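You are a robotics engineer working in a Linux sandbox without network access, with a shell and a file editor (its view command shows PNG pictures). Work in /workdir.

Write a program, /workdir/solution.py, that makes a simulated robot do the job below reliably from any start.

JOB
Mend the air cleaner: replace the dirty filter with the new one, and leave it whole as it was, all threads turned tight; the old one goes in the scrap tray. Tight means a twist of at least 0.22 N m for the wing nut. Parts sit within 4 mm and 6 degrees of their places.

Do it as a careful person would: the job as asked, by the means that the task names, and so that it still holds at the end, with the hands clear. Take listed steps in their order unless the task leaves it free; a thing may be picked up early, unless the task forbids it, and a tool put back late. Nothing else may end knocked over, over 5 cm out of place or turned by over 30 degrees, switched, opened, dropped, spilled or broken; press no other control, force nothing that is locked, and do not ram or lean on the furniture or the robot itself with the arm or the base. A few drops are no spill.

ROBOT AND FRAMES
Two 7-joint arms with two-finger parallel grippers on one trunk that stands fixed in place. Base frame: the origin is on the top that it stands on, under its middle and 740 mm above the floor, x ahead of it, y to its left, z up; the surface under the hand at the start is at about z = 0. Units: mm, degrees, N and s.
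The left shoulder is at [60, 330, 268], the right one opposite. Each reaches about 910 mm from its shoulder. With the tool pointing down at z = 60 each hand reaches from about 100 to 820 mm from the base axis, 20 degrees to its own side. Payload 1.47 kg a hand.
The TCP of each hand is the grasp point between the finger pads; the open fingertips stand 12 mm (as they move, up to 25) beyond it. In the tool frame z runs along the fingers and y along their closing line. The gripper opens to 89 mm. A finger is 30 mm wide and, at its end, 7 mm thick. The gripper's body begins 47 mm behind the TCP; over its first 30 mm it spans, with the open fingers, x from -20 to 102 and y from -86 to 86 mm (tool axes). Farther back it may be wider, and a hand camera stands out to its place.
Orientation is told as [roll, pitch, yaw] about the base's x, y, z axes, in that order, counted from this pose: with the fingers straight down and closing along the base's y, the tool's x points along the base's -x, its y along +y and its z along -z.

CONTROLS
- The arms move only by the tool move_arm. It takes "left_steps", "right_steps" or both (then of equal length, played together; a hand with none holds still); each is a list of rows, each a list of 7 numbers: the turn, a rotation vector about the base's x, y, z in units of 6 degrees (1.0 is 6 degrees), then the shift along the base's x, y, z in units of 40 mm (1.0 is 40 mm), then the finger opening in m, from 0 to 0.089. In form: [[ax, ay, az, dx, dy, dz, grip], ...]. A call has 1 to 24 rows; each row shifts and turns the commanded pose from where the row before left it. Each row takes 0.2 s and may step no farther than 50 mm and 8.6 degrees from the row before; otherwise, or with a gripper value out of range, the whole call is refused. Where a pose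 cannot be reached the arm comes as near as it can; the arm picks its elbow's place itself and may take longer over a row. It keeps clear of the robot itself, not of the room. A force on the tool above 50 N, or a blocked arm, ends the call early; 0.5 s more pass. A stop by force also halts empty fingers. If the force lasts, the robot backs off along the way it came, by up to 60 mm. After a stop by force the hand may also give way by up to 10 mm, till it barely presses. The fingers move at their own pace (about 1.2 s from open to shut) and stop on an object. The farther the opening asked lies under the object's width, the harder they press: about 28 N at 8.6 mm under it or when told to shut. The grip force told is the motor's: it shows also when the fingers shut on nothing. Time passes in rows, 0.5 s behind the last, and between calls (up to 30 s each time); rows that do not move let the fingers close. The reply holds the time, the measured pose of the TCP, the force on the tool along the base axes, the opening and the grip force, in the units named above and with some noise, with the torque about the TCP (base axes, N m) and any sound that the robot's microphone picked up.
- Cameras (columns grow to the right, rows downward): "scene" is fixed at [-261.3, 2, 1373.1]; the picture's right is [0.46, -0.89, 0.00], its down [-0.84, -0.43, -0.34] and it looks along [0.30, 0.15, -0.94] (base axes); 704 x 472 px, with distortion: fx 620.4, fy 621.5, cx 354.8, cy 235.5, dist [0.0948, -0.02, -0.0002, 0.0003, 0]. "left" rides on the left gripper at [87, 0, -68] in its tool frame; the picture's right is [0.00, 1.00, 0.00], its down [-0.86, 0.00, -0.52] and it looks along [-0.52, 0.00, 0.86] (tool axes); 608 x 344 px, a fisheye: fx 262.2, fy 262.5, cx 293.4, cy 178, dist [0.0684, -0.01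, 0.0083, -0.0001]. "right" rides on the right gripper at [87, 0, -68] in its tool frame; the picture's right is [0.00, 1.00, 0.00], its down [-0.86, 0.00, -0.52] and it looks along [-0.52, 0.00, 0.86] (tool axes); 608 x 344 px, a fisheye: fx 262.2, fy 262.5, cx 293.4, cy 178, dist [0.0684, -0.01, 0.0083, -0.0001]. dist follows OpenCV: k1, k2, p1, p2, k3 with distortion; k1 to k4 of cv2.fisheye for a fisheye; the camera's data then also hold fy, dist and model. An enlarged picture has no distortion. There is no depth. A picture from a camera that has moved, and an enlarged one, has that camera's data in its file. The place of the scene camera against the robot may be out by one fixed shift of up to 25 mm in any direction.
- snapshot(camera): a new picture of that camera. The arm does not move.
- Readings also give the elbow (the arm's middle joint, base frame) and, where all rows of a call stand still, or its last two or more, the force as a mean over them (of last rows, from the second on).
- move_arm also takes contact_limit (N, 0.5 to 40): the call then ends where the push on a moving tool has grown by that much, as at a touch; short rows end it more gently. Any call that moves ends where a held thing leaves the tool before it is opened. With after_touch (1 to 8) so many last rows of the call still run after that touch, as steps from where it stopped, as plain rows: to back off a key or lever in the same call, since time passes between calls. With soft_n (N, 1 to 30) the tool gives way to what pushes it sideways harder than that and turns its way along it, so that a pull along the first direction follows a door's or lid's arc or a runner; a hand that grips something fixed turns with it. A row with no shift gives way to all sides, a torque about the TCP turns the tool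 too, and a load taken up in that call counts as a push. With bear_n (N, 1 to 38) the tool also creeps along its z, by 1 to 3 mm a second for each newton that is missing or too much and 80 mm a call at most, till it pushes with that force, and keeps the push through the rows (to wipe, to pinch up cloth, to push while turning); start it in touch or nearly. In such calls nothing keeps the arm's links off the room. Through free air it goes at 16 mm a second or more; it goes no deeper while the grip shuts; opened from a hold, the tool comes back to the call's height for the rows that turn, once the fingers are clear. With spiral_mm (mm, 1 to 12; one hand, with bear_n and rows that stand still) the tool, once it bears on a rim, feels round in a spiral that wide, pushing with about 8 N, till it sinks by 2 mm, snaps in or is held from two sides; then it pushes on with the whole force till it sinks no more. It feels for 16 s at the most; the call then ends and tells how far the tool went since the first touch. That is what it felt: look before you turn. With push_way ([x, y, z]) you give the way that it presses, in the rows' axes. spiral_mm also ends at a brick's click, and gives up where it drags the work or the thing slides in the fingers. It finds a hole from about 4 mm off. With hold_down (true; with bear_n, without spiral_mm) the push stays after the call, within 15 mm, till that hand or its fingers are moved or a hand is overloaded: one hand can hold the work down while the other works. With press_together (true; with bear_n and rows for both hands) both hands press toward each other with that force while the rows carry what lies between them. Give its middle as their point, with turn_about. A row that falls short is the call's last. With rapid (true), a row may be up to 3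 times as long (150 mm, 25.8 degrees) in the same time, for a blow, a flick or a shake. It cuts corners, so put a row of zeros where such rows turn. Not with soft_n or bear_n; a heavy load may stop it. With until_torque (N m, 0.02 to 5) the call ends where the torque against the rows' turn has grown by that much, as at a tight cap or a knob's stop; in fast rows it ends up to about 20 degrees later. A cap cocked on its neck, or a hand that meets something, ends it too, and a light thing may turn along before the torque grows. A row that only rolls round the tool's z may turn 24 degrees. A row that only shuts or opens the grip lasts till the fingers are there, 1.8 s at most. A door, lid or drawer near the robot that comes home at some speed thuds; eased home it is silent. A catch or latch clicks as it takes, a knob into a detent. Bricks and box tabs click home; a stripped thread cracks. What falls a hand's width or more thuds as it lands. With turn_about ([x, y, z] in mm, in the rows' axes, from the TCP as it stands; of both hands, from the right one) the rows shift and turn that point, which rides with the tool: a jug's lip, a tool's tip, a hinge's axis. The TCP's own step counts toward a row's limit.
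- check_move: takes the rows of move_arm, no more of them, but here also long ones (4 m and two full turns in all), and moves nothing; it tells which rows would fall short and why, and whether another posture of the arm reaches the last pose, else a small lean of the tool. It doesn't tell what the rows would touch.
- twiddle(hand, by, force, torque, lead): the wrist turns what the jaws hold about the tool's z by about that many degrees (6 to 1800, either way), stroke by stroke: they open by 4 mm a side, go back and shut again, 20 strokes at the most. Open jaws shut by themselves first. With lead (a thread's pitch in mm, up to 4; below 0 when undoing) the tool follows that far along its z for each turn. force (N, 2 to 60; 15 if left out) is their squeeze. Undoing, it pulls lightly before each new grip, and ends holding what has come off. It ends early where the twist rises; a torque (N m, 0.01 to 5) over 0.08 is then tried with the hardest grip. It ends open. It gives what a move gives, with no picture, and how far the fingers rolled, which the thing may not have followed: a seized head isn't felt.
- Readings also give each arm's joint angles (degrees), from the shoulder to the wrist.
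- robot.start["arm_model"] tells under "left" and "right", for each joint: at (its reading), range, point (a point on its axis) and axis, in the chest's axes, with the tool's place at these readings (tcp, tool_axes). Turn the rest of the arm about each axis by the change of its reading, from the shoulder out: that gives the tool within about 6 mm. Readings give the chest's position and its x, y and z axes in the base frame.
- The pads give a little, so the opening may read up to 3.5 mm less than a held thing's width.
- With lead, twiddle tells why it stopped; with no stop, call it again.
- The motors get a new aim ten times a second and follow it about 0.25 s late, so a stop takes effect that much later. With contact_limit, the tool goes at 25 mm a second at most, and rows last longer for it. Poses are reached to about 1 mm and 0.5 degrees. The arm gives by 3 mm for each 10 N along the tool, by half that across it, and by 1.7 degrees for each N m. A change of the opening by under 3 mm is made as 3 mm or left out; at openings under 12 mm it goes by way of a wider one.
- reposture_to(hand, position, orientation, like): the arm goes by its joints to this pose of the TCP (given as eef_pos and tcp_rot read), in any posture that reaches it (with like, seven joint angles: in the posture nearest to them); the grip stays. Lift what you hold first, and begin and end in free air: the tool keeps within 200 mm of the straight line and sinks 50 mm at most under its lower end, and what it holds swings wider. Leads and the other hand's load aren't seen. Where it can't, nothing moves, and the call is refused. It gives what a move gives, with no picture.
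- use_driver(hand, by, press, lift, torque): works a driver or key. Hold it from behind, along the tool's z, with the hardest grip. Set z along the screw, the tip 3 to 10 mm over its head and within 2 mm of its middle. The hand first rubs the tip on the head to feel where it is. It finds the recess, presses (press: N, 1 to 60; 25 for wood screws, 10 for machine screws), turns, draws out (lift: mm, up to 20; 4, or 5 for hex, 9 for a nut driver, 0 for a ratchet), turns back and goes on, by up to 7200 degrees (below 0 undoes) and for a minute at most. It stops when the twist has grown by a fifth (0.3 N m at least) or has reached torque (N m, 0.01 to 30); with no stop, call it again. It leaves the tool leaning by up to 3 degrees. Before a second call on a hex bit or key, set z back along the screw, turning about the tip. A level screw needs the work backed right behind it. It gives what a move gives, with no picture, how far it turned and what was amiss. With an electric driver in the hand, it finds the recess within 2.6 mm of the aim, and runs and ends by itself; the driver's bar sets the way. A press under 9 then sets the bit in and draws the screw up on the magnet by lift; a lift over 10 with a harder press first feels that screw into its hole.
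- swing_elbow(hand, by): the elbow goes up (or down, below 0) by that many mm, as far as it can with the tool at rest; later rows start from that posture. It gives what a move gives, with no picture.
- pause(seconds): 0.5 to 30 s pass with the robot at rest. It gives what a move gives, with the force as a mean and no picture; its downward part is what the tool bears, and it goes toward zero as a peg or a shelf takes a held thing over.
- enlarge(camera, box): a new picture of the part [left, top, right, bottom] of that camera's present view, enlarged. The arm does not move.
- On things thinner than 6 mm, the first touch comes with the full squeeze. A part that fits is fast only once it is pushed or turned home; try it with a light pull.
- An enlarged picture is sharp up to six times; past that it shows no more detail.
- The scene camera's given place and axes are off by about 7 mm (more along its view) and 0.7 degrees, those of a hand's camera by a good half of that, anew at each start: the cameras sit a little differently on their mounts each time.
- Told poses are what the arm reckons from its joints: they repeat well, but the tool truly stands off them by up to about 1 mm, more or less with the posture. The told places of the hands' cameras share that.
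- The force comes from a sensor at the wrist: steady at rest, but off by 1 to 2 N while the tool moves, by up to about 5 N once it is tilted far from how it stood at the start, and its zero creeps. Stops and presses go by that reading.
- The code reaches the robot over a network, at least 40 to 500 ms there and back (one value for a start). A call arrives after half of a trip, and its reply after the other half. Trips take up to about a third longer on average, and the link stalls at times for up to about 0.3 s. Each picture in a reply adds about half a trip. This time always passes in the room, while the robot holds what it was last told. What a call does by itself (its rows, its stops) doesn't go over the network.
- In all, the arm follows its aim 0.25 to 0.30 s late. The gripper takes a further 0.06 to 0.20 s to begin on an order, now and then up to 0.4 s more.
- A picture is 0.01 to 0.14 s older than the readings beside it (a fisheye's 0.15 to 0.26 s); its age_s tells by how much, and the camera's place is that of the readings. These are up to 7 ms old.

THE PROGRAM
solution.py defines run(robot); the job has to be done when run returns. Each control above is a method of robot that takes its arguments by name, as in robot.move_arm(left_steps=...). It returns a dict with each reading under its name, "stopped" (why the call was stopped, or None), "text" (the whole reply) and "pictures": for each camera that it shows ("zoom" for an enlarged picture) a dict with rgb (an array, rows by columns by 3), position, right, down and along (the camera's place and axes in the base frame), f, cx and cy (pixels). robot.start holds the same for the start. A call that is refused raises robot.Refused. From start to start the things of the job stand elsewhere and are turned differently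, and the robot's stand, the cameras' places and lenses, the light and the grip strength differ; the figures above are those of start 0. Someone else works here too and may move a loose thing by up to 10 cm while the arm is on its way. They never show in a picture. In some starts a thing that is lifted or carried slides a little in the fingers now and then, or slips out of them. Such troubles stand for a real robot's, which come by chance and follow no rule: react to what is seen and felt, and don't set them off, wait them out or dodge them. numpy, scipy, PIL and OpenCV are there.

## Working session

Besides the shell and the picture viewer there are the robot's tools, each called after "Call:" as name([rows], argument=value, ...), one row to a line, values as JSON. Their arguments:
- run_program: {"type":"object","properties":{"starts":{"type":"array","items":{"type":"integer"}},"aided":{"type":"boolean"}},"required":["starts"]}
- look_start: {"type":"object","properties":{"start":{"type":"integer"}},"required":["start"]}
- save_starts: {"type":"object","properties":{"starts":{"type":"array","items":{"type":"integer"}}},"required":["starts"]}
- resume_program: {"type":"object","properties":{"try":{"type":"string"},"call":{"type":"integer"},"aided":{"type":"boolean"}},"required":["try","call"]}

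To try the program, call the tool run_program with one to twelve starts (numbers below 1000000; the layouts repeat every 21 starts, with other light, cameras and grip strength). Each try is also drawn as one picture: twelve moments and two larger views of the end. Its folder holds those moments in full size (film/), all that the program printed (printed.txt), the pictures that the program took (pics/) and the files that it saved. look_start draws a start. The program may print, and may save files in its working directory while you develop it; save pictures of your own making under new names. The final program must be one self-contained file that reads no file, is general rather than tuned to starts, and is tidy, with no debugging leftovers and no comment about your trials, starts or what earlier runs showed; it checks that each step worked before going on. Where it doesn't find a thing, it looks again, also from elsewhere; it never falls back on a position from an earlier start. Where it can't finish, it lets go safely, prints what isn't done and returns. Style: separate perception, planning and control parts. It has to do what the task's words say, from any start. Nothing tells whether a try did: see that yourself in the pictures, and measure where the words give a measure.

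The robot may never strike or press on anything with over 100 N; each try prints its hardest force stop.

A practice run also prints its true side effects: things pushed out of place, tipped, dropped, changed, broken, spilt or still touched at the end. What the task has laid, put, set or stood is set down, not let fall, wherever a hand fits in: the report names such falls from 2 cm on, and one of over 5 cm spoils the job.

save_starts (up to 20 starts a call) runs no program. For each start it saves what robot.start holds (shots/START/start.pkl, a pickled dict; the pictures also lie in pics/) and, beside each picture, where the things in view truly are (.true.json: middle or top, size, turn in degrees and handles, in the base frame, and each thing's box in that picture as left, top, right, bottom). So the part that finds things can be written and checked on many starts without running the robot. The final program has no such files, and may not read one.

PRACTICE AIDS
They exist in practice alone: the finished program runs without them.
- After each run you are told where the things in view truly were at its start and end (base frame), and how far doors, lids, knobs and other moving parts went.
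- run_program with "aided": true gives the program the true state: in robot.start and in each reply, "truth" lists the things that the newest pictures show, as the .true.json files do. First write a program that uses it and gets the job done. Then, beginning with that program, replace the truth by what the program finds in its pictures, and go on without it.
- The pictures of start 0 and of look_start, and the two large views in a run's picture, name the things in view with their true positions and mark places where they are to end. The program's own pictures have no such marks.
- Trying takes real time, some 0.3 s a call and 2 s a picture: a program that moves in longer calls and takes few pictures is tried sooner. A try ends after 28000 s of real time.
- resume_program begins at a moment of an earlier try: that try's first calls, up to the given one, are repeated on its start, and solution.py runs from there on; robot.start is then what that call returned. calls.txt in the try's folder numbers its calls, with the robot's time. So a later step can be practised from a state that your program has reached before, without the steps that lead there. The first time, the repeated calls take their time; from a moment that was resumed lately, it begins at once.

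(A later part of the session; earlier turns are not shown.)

View /workdir/dev/v.png

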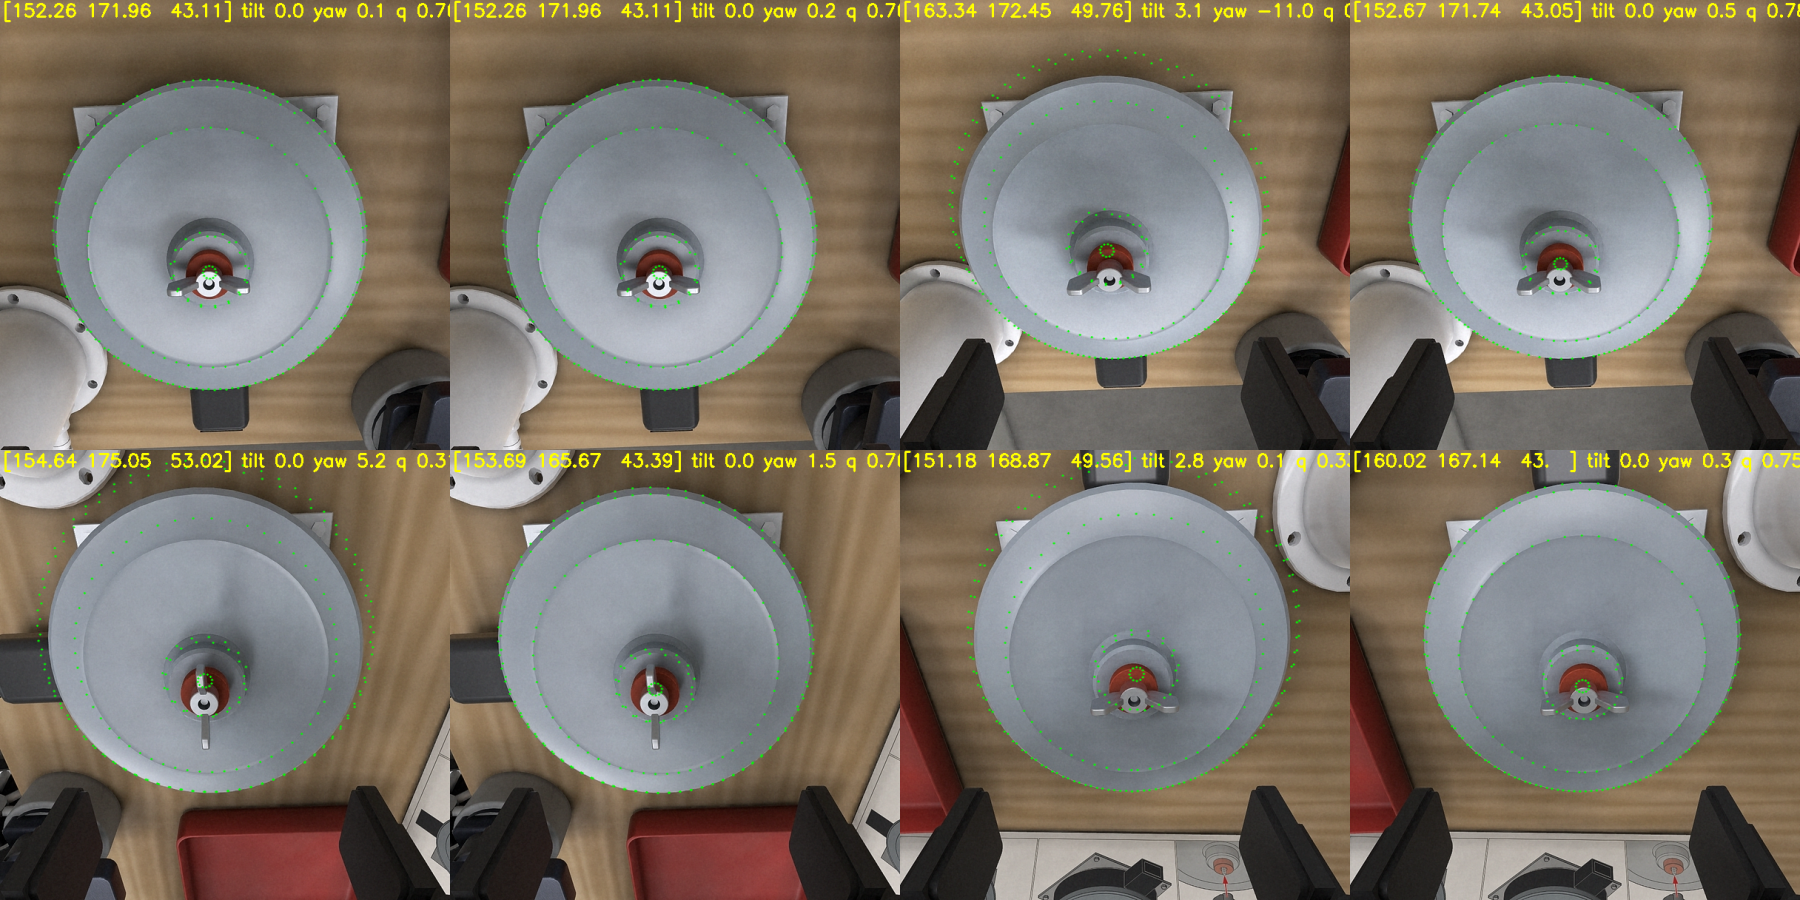

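```bash
cd /workdir; awk '/@277 /,/@321 /' runs/022_start0/printed.txt | cut -c1-260
```

```text
   @277 examine new filter: [113.4 497.7  -0.2] tilt 0.0 yaw 3 q 0.78 (0.2s)  TRUE [114.0, 497.0, 25.0] z[0.0, 50.0] tilt 0 yaw -4.0
      #278 l 4  p[130.3, 552.9, 81.5] r[0.0, -0.3, -16.9] F[0.6, 0.1, -0.1] T0.0 g35.1 q[-91, -37, 24, 174, 21, 43, 76] left joints allow a turn about the tool's z of: [310.0, -110.0]
      #279 l 12 {'contact_limit': 4} p[129.4, 552.5, 54.3] r[0.0, -0.3, -16.9] F[0.7, 0.1, -0.2] T-0.01 g35.1 q[-91, -29, 25, 175, 22, 33, 76] left joints allow a turn about the tool's z of: [310.0, -70.0]
      #280 l 1  p[129.9, 552.7, 54.3] r[-0.1, -0.1, -16.8] F[0.9, 0.6, -0.2] T0.02 g24.4 q[-91, -29, 25, 175, 22, 34, 76] left joints allow a turn about the tool's z of: [310.0, -70.0]
      #281 l 3 {'contact_limit': 12} p[130.0, 552.3, 64.8] r[0.0, -0.2, -16.8] F[0.5, 0.1, -1.4] T-0.01 g24.4 q[-91, -32, 24, 175, 22, 37, 76] left joints allow a turn about the tool's z of: [310.0, -80.0]
      #282 l 24  p[298.7, 345.5, 105.6] r[0.0, -0.1, -86.2] F[0.6, 0.1, -1.6] T-0.01 g24.9 q[-38, -46, 40, 170, 35, 54, 64] left joints allow a turn about the tool's z of: [310.0, -120.0]
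      #283 l 22  p[186.1, 119.3, 174.0] r[0.2, -0.4, -149.5] F[0.6, 0.2, -1.4] T-0.01 g24.4 q[7, -63, 45, 160, 41, 78, 52] left joints allow a turn about the tool's z of: [330.0, -150.0]
      #284 l REPOS  p[186.2, 118.9, 173.6] r[0.1, 0.0, -149.5] F[0.6, 0.1, -1.5] T0.0 g24.4 q[38, -47, 20, 162, 16, 64, 75] 
      #285 l REPOS  p[186.1, 119.4, 172.9] r[0.0, -0.1, -149.5] F[0.5, 0.1, -1.3] T0.0 g24.4 q[56, -45, 3, 163, 2, 62, 87] 
   @287 examine_held new filter: [157.3 170.5 105.8] tilt 0.0 yaw -128 q 0.71 (0.2s)  TRUE [158.0, 170.0, 132.0] z[105.0, 158.0] tilt 1 yaw -135.0
      #288 l 1  p[187.0, 117.9, 186.1] r[0.2, 0.0, -149.4] F[0.8, -0.1, -1.4] T-0.01 g24.4 q[56, -46, 3, 161, 3, 64, 87] left joints allow a turn about the tool's z of: [330.0, -150.0]
      #289 l 1  p[187.0, 118.0, 182.3] r[0.1, 0.0, -149.4] F[0.6, 0.1, -1.3] T0.0 g24.4 q[56, -45, 3, 162, 3, 64, 87] left joints allow a turn about the tool's z of: [330.0, -150.0]
      #290 l 1  p[186.3, 117.3, 179.3] r[0.1, 0.0, -149.5] F[0.6, 0.2, -1.3] T0.0 g24.4 q[56, -45, 4, 162, 3, 63, 87] left joints allow a turn about the tool's z of: [330.0, -150.0]
      #291 l 1  p[186.1, 117.0, 176.7] r[0.1, 0.0, -149.4] F[0.7, 0.0, -1.3] T0.01 g24.4 q[56, -45, 4, 162, 3, 62, 87] left joints allow a turn about the tool's z of: [330.0, -150.0]
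      #292 l 24 {'contact_limit': 3.0} p[186.1, 117.8, 140.1] r[0.1, 0.0, -149.5] F[0.5, 0.1, -1.4] T0.0 g24.4 q[56, -41, 3, 167, 3, 54, 88] left joints allow a turn about the tool's z of: [320.0, -140.0]
      #293 l 24 {'contact_limit': 3.0} p[186.1, 117.5, 104.2] r[0.1, -0.1, -149.5] F[0.5, 0.1, -1.6] T0.0 g24.4 q[56, -35, 4, 170, 3, 45, 88] left joints allow a turn about the tool's z of: [310.0, -130.0]
      #294 l 19 {'contact_limit': 3.0} p[186.1, 117.9, 92.9] r[-0.3, 0.0, -149.5] F[0.4, 0.8, -1.0] T0.0 g24.4 q[56, -33, 4, 171, 3, 42, 88] left joints allow a turn about the tool's z of: [310.0, -120.0] | stopped in row 10 (left hand): the force on the tool 
      #295 l 11 {'contact_limit': 3.0} p[185.7, 118.0, 86.1] r[0.3, 0.0, -149.5] F[0.1, 1.0, -1.4] T0.0 g24.4 q[56, -32, 4, 172, 4, 40, 87] left joints allow a turn about the tool's z of: [310.0, -120.0] | stopped in row 7 (left hand): the force on the tool ch
      #296 l 7 {'contact_limit': 3.0} p[186.0, 117.7, 85.6] r[0.0, -0.1, -149.5] F[0.1, 1.1, -0.4] T0.0 g24.4 q[56, -32, 4, 172, 4, 40, 87] left joints allow a turn about the tool's z of: [310.0, -120.0] | stopped in row 3 (left hand): the force on the tool ch
      #297 l 6 {'bear_n': 6, 'spiral_mm': 4} p[186.1, 119.7, 85.6] r[0.2, 0.0, -150.1] F[-3.3, -1.6, 4.8] T0.31 g24.4 q[54, -32, 6, 172, 5, 40, 86] left joints allow a turn about the tool's z of: [310.0, -120.0] | the left tool went since the first touch: [0.0
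      #298 l 3  p[186.1, 119.7, 85.6] r[0.2, 0.0, -150.1] F[-3.3, -1.6, 4.8] T0.29 g24.4 q[54, -32, 6, 172, 5, 40, 85] left joints allow a turn about the tool's z of: [310.0, -120.0]
      #299 l 1  p[185.8, 119.5, 85.6] r[0.1, 0.0, -150.4] F[0.4, -2.1, 1.5] T0.09 g24.4 q[54, -32, 6, 172, 5, 40, 85] left joints allow a turn about the tool's z of: [310.0, -120.0]
      #300 l 3  p[185.7, 119.6, 85.6] r[0.2, 0.0, -150.4] F[0.5, -2.7, 1.8] T0.11 g24.4 q[54, -32, 6, 172, 5, 40, 85] left joints allow a turn about the tool's z of: [310.0, -120.0]
      #301 l 1  p[185.9, 119.8, 85.7] r[0.2, -0.2, -150.4] F[-1.1, -4.9, -0.4] T0.17 g24.4 q[54, -32, 6, 172, 5, 40, 85] left joints allow a turn about the tool's z of: [310.0, -120.0]
      #302 l 3  p[185.9, 119.8, 85.8] r[0.2, -0.2, -150.4] F[-0.9, -4.7, -0.2] T0.17 g24.4 q[54, -32, 6, 172, 5, 40, 85] left joints allow a turn about the tool's z of: [310.0, -120.0]
      #303 l 1  p[185.8, 119.5, 85.6] r[0.0, -0.1, -150.5] F[0.3, -2.1, -0.2] T0.11 g24.4 q[54, -32, 6, 172, 5, 40, 85] left joints allow a turn about the tool's z of: [310.0, -120.0]
      #304 l 9 {'contact_limit': 3.0} p[185.7, 119.5, 85.6] r[0.1, 0.0, -150.4] F[0.6, -0.2, 0.1] T0.03 g24.4 q[54, -32, 6, 172, 5, 40, 85] left joints allow a turn about the tool's z of: [310.0, -120.0] | stopped in row 3 (left hand): the force on the tool ch
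  the new filter stopped short of its place; trying again
      #305 l 3  p[185.8, 119.5, 85.6] r[0.1, 0.0, -150.4] F[0.7, 0.2, -0.3] T0.02 g24.4 q[54, -32, 6, 172, 5, 40, 85] left joints allow a turn about the tool's z of: [310.0, -120.0]
      #306 l 2  p[185.4, 120.0, 105.5] r[0.1, 0.0, -150.4] F[0.8, 0.1, -1.4] T0.01 g24.4 q[54, -36, 6, 170, 5, 46, 85] left joints allow a turn about the tool's z of: [310.0, -130.0]
      #307 l 6  p[185.0, 117.6, 186.6] r[-0.1, 0.0, -151.7] F[0.7, 0.0, -1.5] T0.01 g24.4 q[54, -46, 6, 161, 4, 65, 84] left joints allow a turn about the tool's z of: [330.0, -150.0]
   @309 examine_held new filter: [158.1 170.2 116.6] tilt 0.0 yaw -125 q 0.67 (0.2s)  TRUE [158.0, 170.0, 142.0] z[116.0, 167.0] tilt 0 yaw -137.0
      #310 l 1  p[184.9, 117.4, 188.3] r[-0.5, 0.0, -152.2] F[0.8, -0.2, -1.6] T0.01 g24.4 q[54, -45, 6, 160, 4, 65, 83] left joints allow a turn about the tool's z of: [330.0, -150.0]
      #311 l 1  p[185.0, 117.5, 185.1] r[-0.4, 0.0, -152.2] F[0.7, -0.3, -1.6] T0.0 g24.4 q[54, -45, 6, 161, 4, 65, 83] left joints allow a turn about the tool's z of: [330.0, -150.0]
      #312 l 1  p[184.0, 116.9, 182.4] r[-0.4, 0.0, -152.2] F[0.8, -0.2, -1.4] T0.02 g24.4 q[54, -45, 6, 161, 4, 64, 84] left joints allow a turn about the tool's z of: [330.0, -150.0]
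      #313 l 1  p[184.3, 116.5, 179.3] r[-0.4, 0.0, -152.2] F[0.6, -0.1, -1.5] T0.01 g24.4 q[54, -44, 6, 162, 5, 63, 84] left joints allow a turn about the tool's z of: [330.0, -150.0]
      #314 l 24 {'contact_limit': 3.0} p[184.7, 116.1, 143.2] r[-0.4, 0.0, -152.2] F[0.6, 0.0, -1.3] T0.02 g24.4 q[54, -41, 6, 166, 4, 55, 84] left joints allow a turn about the tool's z of: [320.0, -150.0]
      #315 l 24 {'contact_limit': 3.0} p[184.5, 116.1, 107.3] r[-0.4, 0.0, -152.2] F[0.8, 0.2, -1.4] T0.01 g24.4 q[54, -36, 7, 169, 5, 46, 84] left joints allow a turn about the tool's z of: [310.0, -140.0]
      #316 l 19 {'contact_limit': 3.0} p[184.9, 116.1, 85.6] r[-0.5, 0.0, -152.2] F[0.3, 0.5, 0.2] T0.01 g24.4 q[54, -31, 7, 171, 6, 40, 84] left joints allow a turn about the tool's z of: [310.0, -130.0] | stopped in row 17 (left hand): the force on the tool 
      #317 l 1  p[184.9, 116.1, 85.5] r[-0.5, 0.0, -152.2] F[0.7, 0.0, -0.2] T0.01 g34.8 q[54, -31, 7, 171, 6, 40, 84] left joints allow a turn about the tool's z of: [310.0, -130.0]
      #318 l 3  p[184.8, 116.3, 120.7] r[-0.4, 0.0, -152.2] F[0.5, 0.2, -0.4] T0.01 g34.8 q[54, -38, 7, 168, 6, 50, 83] left joints allow a turn about the tool's z of: [310.0, -140.0]
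      #319 l 2  p[181.6, 116.3, 146.7] r[-0.3, 0.0, -155.8] F[0.7, -0.2, -0.2] T0.0 g34.8 q[54, -42, 6, 166, 5, 56, 81] left joints allow a turn about the tool's z of: [320.0, -150.0]
   @321 examine new filter: [158.1 169.4  15. ] tilt 0.0 yaw -124 q 0.83 (0.2s)  TRUE [158.0, 169.0, 40.0] z[15.0, 65.0] tilt 0 yaw -138.0
```

```bash
cd /workdir; awk '/@383 /,/@534 /' runs/022_start0/printed.txt | cut -c1-200 | sed 's/ q\[.*\]//' 
```

```text
   @383 examine wing nut: [310.6 170.7  -0.2] tilt 0.0 yaw -69 q 0.76 (0.3s)  TRUE [310.0, 172.0, 12.0] z[0.0, 24.0] tilt 0 yaw 112.0
      #384 r 2  p[310.6, 170.1, 55.7] r[0.1, 0.0, -158.6] F[0.0, 0.6, 0.3] T0.01 g57.7 
      #385 r 12 {'contact_limit': 4} p[310.9, 170.3, 27.0] r[0.1, 0.1, -158.6] F[0.0, 0.6, 0.3] T0.02 g57.7 
      #386 r 1  p[311.0, 170.4, 27.3] r[0.1, 0.1, -158.6] F[-0.1, 0.5, 0.5] T0.02 g45.5 
      #387 r 3 {'contact_limit': 12} p[311.1, 170.4, 37.0] r[0.1, 0.1, -158.6] F[0.0, 0.5, 0.0] T0.0 g45.5 
      #388 r 24  p[170.7, 171.1, 147.4] r[0.1, 0.1, -23.1] F[0.0, 0.4, -0.1] T0.0 g45.5 
      #389 r 3  p[157.7, 169.2, 145.8] r[0.2, 0.1, -10.3] F[0.2, 0.6, 0.1] T0.01 g45.5 
   @391 examine_held wing nut: [157.4 167.8 118.9] tilt 0.0 yaw 80 q 0.67 (0.3s)  TRUE [157.0, 169.0, 130.0] z[118.0, 143.0] tilt 0 yaw -100.0
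      #392 r 1  p[157.0, 170.3, 144.3] r[0.2, 0.1, -10.3] F[0.0, 0.5, 0.1] T0.01 g45.5 
      #393 r 1  p[158.2, 170.5, 141.4] r[0.1, 0.1, -10.3] F[0.0, 0.3, 0.0] T0.0 g45.5 
      #394 r 1  p[157.0, 170.0, 137.9] r[0.1, 0.1, -10.3] F[-0.2, 0.5, -0.1] T0.0 g45.5 
      #395 r 1  p[158.1, 170.5, 135.5] r[0.2, 0.1, -10.4] F[-0.2, 0.6, 0.0] T0.0 g45.5 
      #396 r 14 {'contact_limit': 3.0} p[157.4, 169.4, 128.6] r[0.1, 0.1, -10.3] F[0.0, 0.3, 0.4] T0.01 g45.5 stopped in row 6 (right hand): the force on the tool chang
      #397 r 9 {'contact_limit': 3.0} p[157.4, 169.4, 128.6] r[0.1, 0.1, -10.3] F[-0.3, 0.4, 0.5] T0.01 g45.5 stopped in row 3 (right hand): the force on the tool chang
      #398 r 6 {'bear_n': 5} p[157.3, 169.4, 128.6] r[0.2, 0.0, -10.3] F[0.4, 1.5, 4.7] T0.02 g45.5 
      #399 r 12 {'bear_n': 5} p[157.7, 169.6, 127.9] r[-0.1, 0.5, 178.8] F[0.7, 0.3, 4.0] T0.04 g45.5 
      #400 r 3  p[157.7, 169.6, 127.9] r[-0.1, 0.5, 178.8] F[0.7, 0.1, 3.9] T0.03 g45.5 
      #401 r 1  p[157.7, 169.5, 127.9] r[-0.1, 0.5, 178.8] F[1.9, 1.9, 2.5] T0.0 g45.5 
      #402 r 3  p[157.7, 169.5, 127.9] r[-0.1, 0.5, 178.8] F[1.9, 2.0, 2.6] T0.0 g45.5 
      #403 r 1  p[157.7, 169.5, 127.9] r[-0.1, 0.5, 178.8] F[1.9, 1.9, 2.6] T0.0 g45.5 
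      #404 r 3  p[157.7, 169.5, 127.9] r[-0.1, 0.5, 178.8] F[1.9, 1.8, 2.6] T0.0 g45.5 
      #405 r 1  p[157.7, 169.6, 127.9] r[-0.1, 0.5, 178.8] F[0.8, 1.4, 1.0] T-0.03 g45.5 
      #406 r 3  p[157.7, 169.6, 127.9] r[-0.1, 0.5, 178.8] F[0.1, 1.1, 0.8] T-0.02 g45.5 
      #407 r 1  p[157.7, 169.5, 127.9] r[-0.1, 0.5, 178.8] F[0.7, 4.1, -5.1] T-0.03 g45.5 
      #408 r 3  p[157.7, 169.5, 127.9] r[-0.1, 0.5, 178.8] F[0.7, 4.1, -5.0] T-0.02 g45.5 
      #409 r 1  p[157.7, 169.6, 127.9] r[-0.1, 0.5, 178.8] F[0.2, 1.8, -2.0] T-0.02 g45.5 
      #410 r 1  p[157.7, 169.6, 127.9] r[-0.1, 0.5, 178.8] F[-0.2, 0.6, 0.5] T0.0 g58.3 
      #411 r 8  p[157.4, 169.1, 128.0] r[0.3, -0.5, -0.9] F[-0.1, 0.2, 0.3] T0.0 g58.3 
      #412 r 1  p[157.5, 169.1, 128.1] r[0.2, -0.5, -1.2] F[0.0, 0.4, 0.4] T0.0 g58.3 
      #413 r 1  p[157.6, 169.6, 128.4] r[0.4, -0.5, -1.1] F[-0.9, 2.9, 2.1] T-0.01 g45.5 
      #414 r 3  p[157.6, 169.6, 128.4] r[0.4, -0.5, -1.1] F[-0.9, 2.7, 2.2] T-0.01 g45.5 
      #415 r 1  p[157.6, 169.6, 128.4] r[0.3, -0.5, -1.2] F[-0.1, 1.3, 1.0] T0.01 g45.5 
      #416 r 3  p[157.6, 169.6, 128.4] r[0.3, -0.5, -1.2] F[-0.1, 0.9, 0.5] T0.01 g45.5 
      #417 r 12 {'until_torque': 0.12} p[157.3, 169.5, 127.9] r[0.2, 0.5, 178.8] F[-0.3, 2.9, 0.1] T-0.01 g45.5 
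      #418 r 1  p[157.7, 169.3, 128.0] r[0.2, 0.5, 178.8] F[0.0, 0.8, 0.1] T0.01 g58.3 
      #419 r 8  p[158.1, 169.3, 128.7] r[0.4, -0.6, -0.8] F[-0.2, 0.8, 0.5] T0.0 g58.3 
      #420 r 1  p[158.0, 169.2, 128.5] r[0.3, -0.6, -1.1] F[0.0, 0.7, 0.2] T0.01 g58.3 
      #421 r 1  p[157.9, 169.6, 127.6] r[0.4, -0.6, -1.1] F[-0.1, 0.9, 0.6] T0.01 g45.5 
      #422 r 3  p[157.9, 169.6, 127.6] r[0.4, -0.6, -1.1] F[0.0, 0.8, 0.5] T0.01 g45.5 
      #423 r 12 {'until_torque': 0.12} p[156.7, 169.7, 127.2] r[0.2, 0.4, 178.9] F[-3.8, 2.9, -0.1] T0.04 g45.5 
      #424 r 1  p[157.8, 169.2, 128.2] r[-0.1, 0.7, 178.7] F[0.0, 0.5, 0.2] T0.0 g58.3 
      #425 r 8  p[157.4, 169.4, 128.1] r[0.3, -0.6, -0.7] F[0.2, 0.4, 0.3] T-0.01 g58.3 
      #426 r 1  p[157.5, 169.2, 127.7] r[0.3, -0.6, -1.0] F[0.0, 0.8, 0.2] T0.0 g58.3 
      #427 r 1  p[157.5, 169.6, 128.0] r[0.3, -0.6, -1.0] F[-0.1, -0.2, 2.7] T0.0 g45.5 
      #428 r 3  p[157.5, 169.6, 128.0] r[0.3, -0.6, -1.0] F[-0.1, -0.1, 2.7] T0.01 g45.5 
      #429 r 1  p[157.5, 169.6, 128.0] r[0.3, -0.6, -1.0] F[0.1, 1.0, 0.6] T0.01 g45.5 
      #430 r 3  p[157.5, 169.6, 128.0] r[0.3, -0.6, -1.0] F[0.1, 0.8, 0.4] T0.01 g45.5 
      #431 r 12 {'until_torque': 0.12} p[157.4, 169.7, 127.4] r[0.2, 0.4, 179.2] F[-0.5, 5.4, -2.7] T-0.03 g45.5 
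      #432 r 1  p[157.2, 169.7, 126.5] r[0.3, 0.4, 179.2] F[-0.1, 0.9, 0.3] T0.01 g58.3 
      #433 r 8  p[157.7, 169.5, 128.5] r[0.3, -0.8, -0.9] F[-0.1, 0.6, 0.1] T0.01 g58.3 
      #434 r 1  p[157.5, 169.2, 127.5] r[0.3, -0.8, -0.9] F[0.1, 0.9, 0.3] T0.0 g58.3 
      #435 r 1  p[157.6, 169.5, 127.6] r[0.2, -0.6, -0.9] F[0.1, 0.8, 0.5] T0.02 g45.5 
      #436 r 3  p[157.6, 169.5, 127.6] r[0.2, -0.6, -0.9] F[0.1, 0.8, 0.6] T0.02 g45.5 
      #437 r 13 {'until_torque': 0.12} p[157.0, 169.6, 127.2] r[0.2, 0.4, 178.7] F[-0.1, 3.0, 0.2] T0.04 g45.5 
      #438 r 1  p[157.4, 169.3, 127.8] r[0.1, 0.4, 179.0] F[0.0, 0.7, 0.3] T0.0 g58.3 
      #439 r 8  p[157.2, 169.1, 127.8] r[0.4, -0.5, -0.8] F[-0.1, 0.6, 0.2] T0.01 g58.3 
      #440 r 1  p[157.2, 169.0, 127.0] r[0.4, -0.6, -0.9] F[0.1, 0.8, 0.3] T0.01 g58.3 
      #441 r 1  p[157.9, 169.5, 126.9] r[0.4, -0.6, -0.8] F[0.2, 0.6, 0.6] T0.01 g45.5 
      #442 r 3  p[157.9, 169.5, 126.9] r[0.4, -0.6, -0.8] F[0.1, 0.8, 0.4] T0.0 g45.5 
      #443 r 13 {'until_torque': 0.12} p[157.2, 169.5, 126.4] r[0.3, 0.3, 179.1] F[0.0, 5.0, 0.2] T-0.03 g45.5 
      #444 r 1  p[157.2, 169.4, 125.1] r[0.4, 0.3, 179.1] F[0.1, 0.7, 0.3] T0.0 g58.3 
      #445 r 8  p[157.6, 169.2, 127.3] r[0.3, -0.3, -0.9] F[0.1, 0.8, 0.5] T0.0 g58.3 
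      #446 r 1  p[158.0, 169.2, 127.4] r[0.3, -0.3, -1.2] F[0.0, 0.9, 0.2] T0.0 g58.3 
      #447 r 1  p[157.5, 169.6, 126.6] r[0.3, -0.7, -1.2] F[0.0, 0.8, 0.5] T0.0 g45.5 
      #448 r 3  p[157.5, 169.6, 126.6] r[0.3, -0.7, -1.2] F[0.2, 0.8, 0.4] T0.0 g45.5 
      #449 r 12 {'until_torque': 0.12} p[157.1, 169.7, 126.3] r[0.1, 0.3, 178.5] F[0.0, 5.1, 0.1] T0.03 g45.5 
      #450 r 1  p[157.1, 169.7, 126.3] r[0.2, 0.3, 178.3] F[0.1, 0.6, 0.1] T0.01 g57.7 
      #451 r 8  p[157.9, 169.1, 127.2] r[0.3, -0.5, -0.9] F[0.1, 0.4, 0.0] T0.01 g57.7 
      #452 r 1  p[158.2, 169.2, 126.0] r[0.3, -0.5, -1.3] F[0.1, 0.6, 0.2] T0.02 g57.7 
      #453 r 1  p[158.1, 169.6, 126.2] r[0.3, -0.5, -1.3] F[0.0, 0.8, 0.5] T0.01 g45.5 
      #454 r 3  p[158.1, 169.6, 126.2] r[0.3, -0.5, -1.3] F[0.1, 0.9, 0.3] T0.01 g45.5 
      #455 r 13 {'until_torque': 0.12} p[156.8, 169.6, 125.8] r[0.4, 0.2, 178.6] F[-3.0, 3.1, 0.1] T0.03 g45.5 
      #456 r 1  p[157.3, 169.2, 125.8] r[0.2, 0.6, 178.6] F[0.2, 0.7, 0.1] T0.01 g57.7 
      #457 r 8  p[157.3, 169.2, 125.9] r[0.6, -0.6, -1.1] F[0.3, 0.6, 0.0] T0.03 g57.7 
      #458 r 1  p[157.9, 169.1, 125.8] r[0.6, -0.6, -1.1] F[0.3, 0.7, 0.0] T0.01 g57.7 
      #459 r 1  p[157.8, 169.4, 126.0] r[0.5, -0.8, -1.1] F[-0.1, 0.0, 0.4] T0.01 g46.1 
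      #460 r 3  p[157.8, 169.4, 126.0] r[0.5, -0.8, -1.1] F[0.0, -0.2, 0.3] T0.01 g46.1 
      #461 r 12 {'until_torque': 0.12} p[156.8, 169.5, 125.6] r[0.4, 0.2, 178.8] F[-1.3, 4.2, 0.1] T0.02 g45.5 
      #462 r 1  p[157.9, 169.4, 125.7] r[0.4, 0.2, 178.7] F[0.0, 0.9, 0.1] T0.01 g57.7 
      #463 r 8  p[158.0, 169.5, 125.6] r[0.4, -0.9, -1.1] F[-0.3, 0.8, 0.4] T0.0 g57.7 
      #464 r 1  p[157.7, 169.4, 125.4] r[0.4, -0.9, -1.4] F[0.0, 0.9, 0.3] T0.0 g57.7 
      #465 r 1  p[157.7, 169.4, 125.5] r[0.4, -0.9, -1.4] F[-0.1, 0.7, 0.5] T0.0 g45.5 
      #466 r 3  p[157.7, 169.4, 125.5] r[0.4, -0.9, -1.4] F[0.0, 0.7, 0.5] T0.0 g45.5 
      #467 r 12 {'until_torque': 0.12} p[157.1, 169.7, 125.0] r[0.5, 0.3, 178.7] F[0.0, 1.8, 0.2] T0.0 g45.5 
      #468 r 1  p[157.7, 168.6, 124.9] r[0.5, 0.3, 178.7] F[0.1, 0.7, 0.1] T0.01 g57.7 
      #469 r 8  p[157.6, 169.7, 125.1] r[0.4, -0.6, -1.2] F[0.2, 0.4, 0.2] T0.0 g57.7 
      #470 r 1  p[157.6, 169.5, 125.1] r[0.4, -0.7, -1.2] F[-0.1, 0.5, 0.2] T0.01 g57.7 
      #471 r 1  p[157.6, 169.6, 125.2] r[0.4, -0.7, -1.2] F[0.0, 0.6, 0.4] T0.01 g46.1 
      #472 r 3  p[157.6, 169.6, 125.2] r[0.4, -0.7, -1.2] F[0.0, 0.5, 0.5] T0.01 g46.1 
      #473 r 13 {'until_torque': 0.12} p[157.3, 169.8, 124.8] r[0.5, 0.2, 178.8] F[-0.2, 3.5, 0.2] T0.05 g45.5 
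      #474 r 1  p[157.5, 169.5, 124.6] r[0.5, 0.3, 178.8] F[0.2, 0.8, 0.2] T0.01 g57.7 
      #475 r 8  p[157.6, 169.6, 124.4] r[0.7, -0.9, -0.9] F[-0.2, 0.8, 0.3] T0.0 g57.7 
      #476 r 1  p[157.7, 169.4, 124.5] r[0.7, -0.9, -1.2] F[-0.3, 0.7, 0.3] T0.01 g57.7 
      #477 r 1  p[157.7, 169.4, 124.6] r[0.7, -0.9, -1.2] F[-0.2, 0.7, 0.4] T0.0 g45.5 
      #478 r 3  p[157.7, 169.4, 124.6] r[0.7, -0.9, -1.2] F[-0.2, 0.5, 0.6] T0.0 g45.5 
      #479 r 12 {'until_torque': 0.12} p[157.2, 169.7, 124.2] r[0.5, 0.2, 178.4] F[-0.6, 5.2, 0.5] T0.07 g45.5 
      #480 r 1  p[157.4, 168.6, 124.1] r[0.5, 0.2, 178.9] F[0.0, 0.7, 0.4] T0.01 g57.7 
      #481 r 8  p[157.3, 169.6, 124.7] r[0.8, -0.9, -1.1] F[-0.2, 0.9, 0.4] T0.0 g57.7 
      #482 r 1  p[157.2, 169.4, 123.7] r[0.7, -0.9, -1.3] F[0.0, 0.8, 0.3] T0.0 g57.7 
      #483 r 1  p[157.2, 169.4, 123.8] r[0.7, -0.9, -1.3] F[0.0, 0.7, 0.6] T0.01 g45.5 
      #484 r 3  p[157.2, 169.4, 123.8] r[0.7, -0.9, -1.3] F[0.2, 0.7, 0.5] T0.01 g45.5 
      #485 r 12 {'until_torque': 0.12} p[157.2, 169.6, 123.8] r[0.8, -0.6, -24.8] F[-0.7, 1.6, 0.3] T-0.12 g45.5 stopped in row 3 (right hand): the torque grew by the 
      #486 r 1  p[157.2, 169.6, 123.7] r[0.8, -0.7, -24.3] F[-0.1, 0.7, 0.3] T0.01 g57.7 
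      #487 r 3  p[156.3, 169.4, 158.9] r[0.8, -0.6, -24.3] F[0.0, 0.6, 0.3] T-0.01 g57.7 
      #488 r 3  p[156.5, 168.1, 173.7] r[0.8, -1.0, -24.3] F[-0.2, 0.9, 0.4] T0.01 g57.7 
   @490 examine wing nut: [157.1 168.6  95.2] tilt 0.0 yaw 65 q 0.62 (0.3s)  TRUE [157.0, 170.0, 107.0] z[95.0, 119.0] tilt 0 yaw -115.0
      #491 r 2  p[157.0, 168.6, 152.8] r[0.0, -0.4, -24.8] F[0.0, 0.6, 0.2] T0.01 g57.7 
      #492 r 12 {'contact_limit': 4} p[156.9, 169.0, 124.0] r[0.0, -0.4, -24.7] F[-0.1, 0.7, 0.3] T0.01 g57.7 
      #493 r 1  p[157.4, 169.5, 124.8] r[0.2, -0.4, -24.7] F[-0.2, 3.9, 0.4] T-0.01 g45.5 
      #494 r 3  p[157.4, 169.5, 124.8] r[0.2, -0.3, -24.7] F[-0.2, 3.9, 0.4] T-0.01 g45.5 
      #495 r 1  p[157.4, 169.6, 124.8] r[0.2, -0.4, -24.7] F[0.1, 1.4, 0.5] T-0.01 g45.5 
      #496 r 3  p[157.4, 169.6, 124.8] r[0.1, -0.4, -24.7] F[0.1, 1.0, 0.7] T-0.01 g45.5 
      #497 r 6 {'bear_n': 5} p[157.4, 169.6, 124.7] r[0.2, -0.4, -24.7] F[-0.8, 0.1, 5.7] T-0.02 g45.5 
      #498 r 11 {'bear_n': 5} p[157.3, 169.4, 120.1] r[-0.1, 0.2, -138.0] F[-2.5, 2.5, 0.3] T-0.3 g15.9 stopped in row 10 (right hand): the held thing left the tool; the
      #499 r 3  p[157.3, 169.4, 120.1] r[-0.2, 0.2, -138.0] F[-3.5, 2.2, 0.2] T-0.21 g15.9 
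      #500 r 1  p[157.3, 169.4, 120.1] r[-0.2, 0.2, -137.9] F[-3.4, 0.5, 0.2] T-0.17 g15.7 
      #501 r 3  p[157.4, 169.4, 120.1] r[-0.2, 0.2, -137.8] F[-3.3, 0.2, 0.2] T-0.17 g15.7 
      #502 r 1  p[157.4, 169.4, 120.1] r[-0.2, 0.2, -137.7] F[-1.4, 1.7, 0.3] T-0.1 g15.7 
      #503 r 3  p[157.3, 169.4, 120.1] r[-0.2, 0.2, -137.7] F[-0.1, 1.8, 0.2] T-0.24 g15.7 
      #504 r 3  p[157.3, 169.4, 120.1] r[-0.2, 0.3, -137.6] F[0.1, 2.9, 0.2] T-0.05 g15.7 
      #505 r 1  p[157.3, 169.4, 120.1] r[-0.2, 0.3, -137.5] F[0.6, 4.7, -4.5] T-0.04 g15.7 
      #506 r 3  p[157.3, 169.3, 120.1] r[-0.2, 0.3, -137.5] F[0.6, 4.0, -4.4] T-0.05 g15.7 
      #507 r 1  p[157.3, 169.3, 120.1] r[-0.2, 0.3, -137.5] F[0.3, 3.2, -2.7] T-0.01 g15.7 
      #508 r 3 {'until_torque': 0.12} p[157.9, 169.5, 121.8] r[-0.2, 0.4, -161.7] F[0.8, -0.4, 0.3] T0.02 g14.8 stopped in row 3 (right hand): the torque grew by the amo
      #509 r 1  p[156.9, 169.1, 119.3] r[-0.2, 0.4, -161.6] F[0.2, 0.6, 0.2] T0.01 g58.0 
      #510 r 3  p[157.0, 168.8, 155.0] r[-0.3, 0.4, -161.6] F[0.0, 0.9, 0.2] T0.0 g58.0 
      #511 r 3  p[157.3, 170.1, 170.6] r[-0.1, 0.7, -162.0] F[0.0, 0.8, 0.2] T0.01 g58.3 
   @513 examine wing nut: [158.4 169.4  95.9] tilt 0.0 yaw 22 q 0.73 (0.3s)  TRUE [157.0, 170.0, 107.0] z[95.0, 119.0] tilt 0 yaw -158.0
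      #514 r 24  p[156.9, 170.6, 180.6] r[0.4, -0.4, -25.3] F[-0.1, 0.7, 0.4] T0.0 g58.0 
      #515 r 9  p[156.9, 170.2, 150.9] r[0.2, -0.2, 22.0] F[0.0, 0.7, 0.2] T0.02 g58.0 
      #516 r 1  p[157.7, 168.8, 152.5] r[0.2, 0.2, 21.5] F[0.1, 0.7, 0.2] T0.0 g58.0 
      #517 r 11 {'contact_limit': 4} p[157.3, 168.7, 124.9] r[0.2, 0.3, 21.4] F[0.1, 0.5, 0.2] T0.01 g58.0 
      #518 r 1  p[157.6, 169.5, 124.6] r[0.3, 0.2, 21.5] F[0.1, 3.1, 0.3] T-0.04 g14.5 
      #519 r 3  p[157.6, 169.5, 124.6] r[0.3, 0.2, 21.5] F[0.0, 4.0, 0.4] T0.04 g14.5 
      #520 r 1  p[157.6, 169.5, 124.6] r[0.2, 0.2, 21.5] F[-0.2, 0.9, 1.2] T0.04 g14.5 
      #521 r 3  p[157.6, 169.5, 124.6] r[0.2, 0.3, 21.5] F[0.3, 1.6, 0.3] T0.05 g14.5 
      #522 r 12 {'until_torque': 0.45} p[157.0, 169.6, 124.8] r[0.0, 0.2, 4.0] F[-0.3, 0.6, 0.4] T0.15 g15.7 
      #523 r 3  p[157.0, 169.6, 124.8] r[0.1, 0.3, 3.9] F[-0.4, 0.2, 0.2] T0.11 g15.7 
      #524 r 12 {'until_torque': 0.45} p[157.4, 169.6, 124.8] r[0.0, 0.3, -0.4] F[-0.2, 0.4, 0.9] T0.05 g15.7 stopped in row 4 (right hand): the torque grew by the amou
      #525 r 1  p[157.4, 169.7, 124.7] r[0.0, 0.3, -0.7] F[0.2, -0.3, 2.0] T0.36 g15.7 
      #526 r 3  p[157.4, 169.7, 124.8] r[0.0, 0.3, -0.9] F[0.3, 0.2, 1.4] T0.15 g15.7 
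      #527 r 12 {'until_torque': 0.45} p[157.5, 169.7, 124.7] r[-0.1, 0.2, -18.2] F[0.6, 1.1, 0.4] T0.64 g16.5 
      #528 r 3  p[157.4, 169.7, 124.7] r[-0.1, 0.2, -18.4] F[0.6, -1.1, 2.5] T0.55 g15.9 
      #529 r 1  p[157.8, 169.5, 124.5] r[0.0, 0.2, -15.6] F[0.1, 0.3, 1.1] T-0.1 g15.7 
      #530 r 1  p[157.6, 169.4, 124.4] r[-0.1, 0.2, -15.4] F[0.0, 0.7, 0.2] T0.0 g57.7 
      #531 r 3  p[157.6, 169.7, 160.2] r[0.0, 0.2, -15.4] F[0.0, 0.6, 0.4] T0.0 g57.7 
  the wing nut takes 0.55 N m
      #532 r 11  p[157.7, 169.0, 172.1] r[-0.2, -0.1, -68.2] F[0.1, 0.5, 0.4] T0.01 g57.7 
   @534 examine wing nut: [157.  169.3  95.5] tilt 0.0 yaw -177 q 0.61 (0.3s)  TRUE [157.0, 170.0, 107.0] z[95.0, 119.0] tilt 0 yaw -177.0
```

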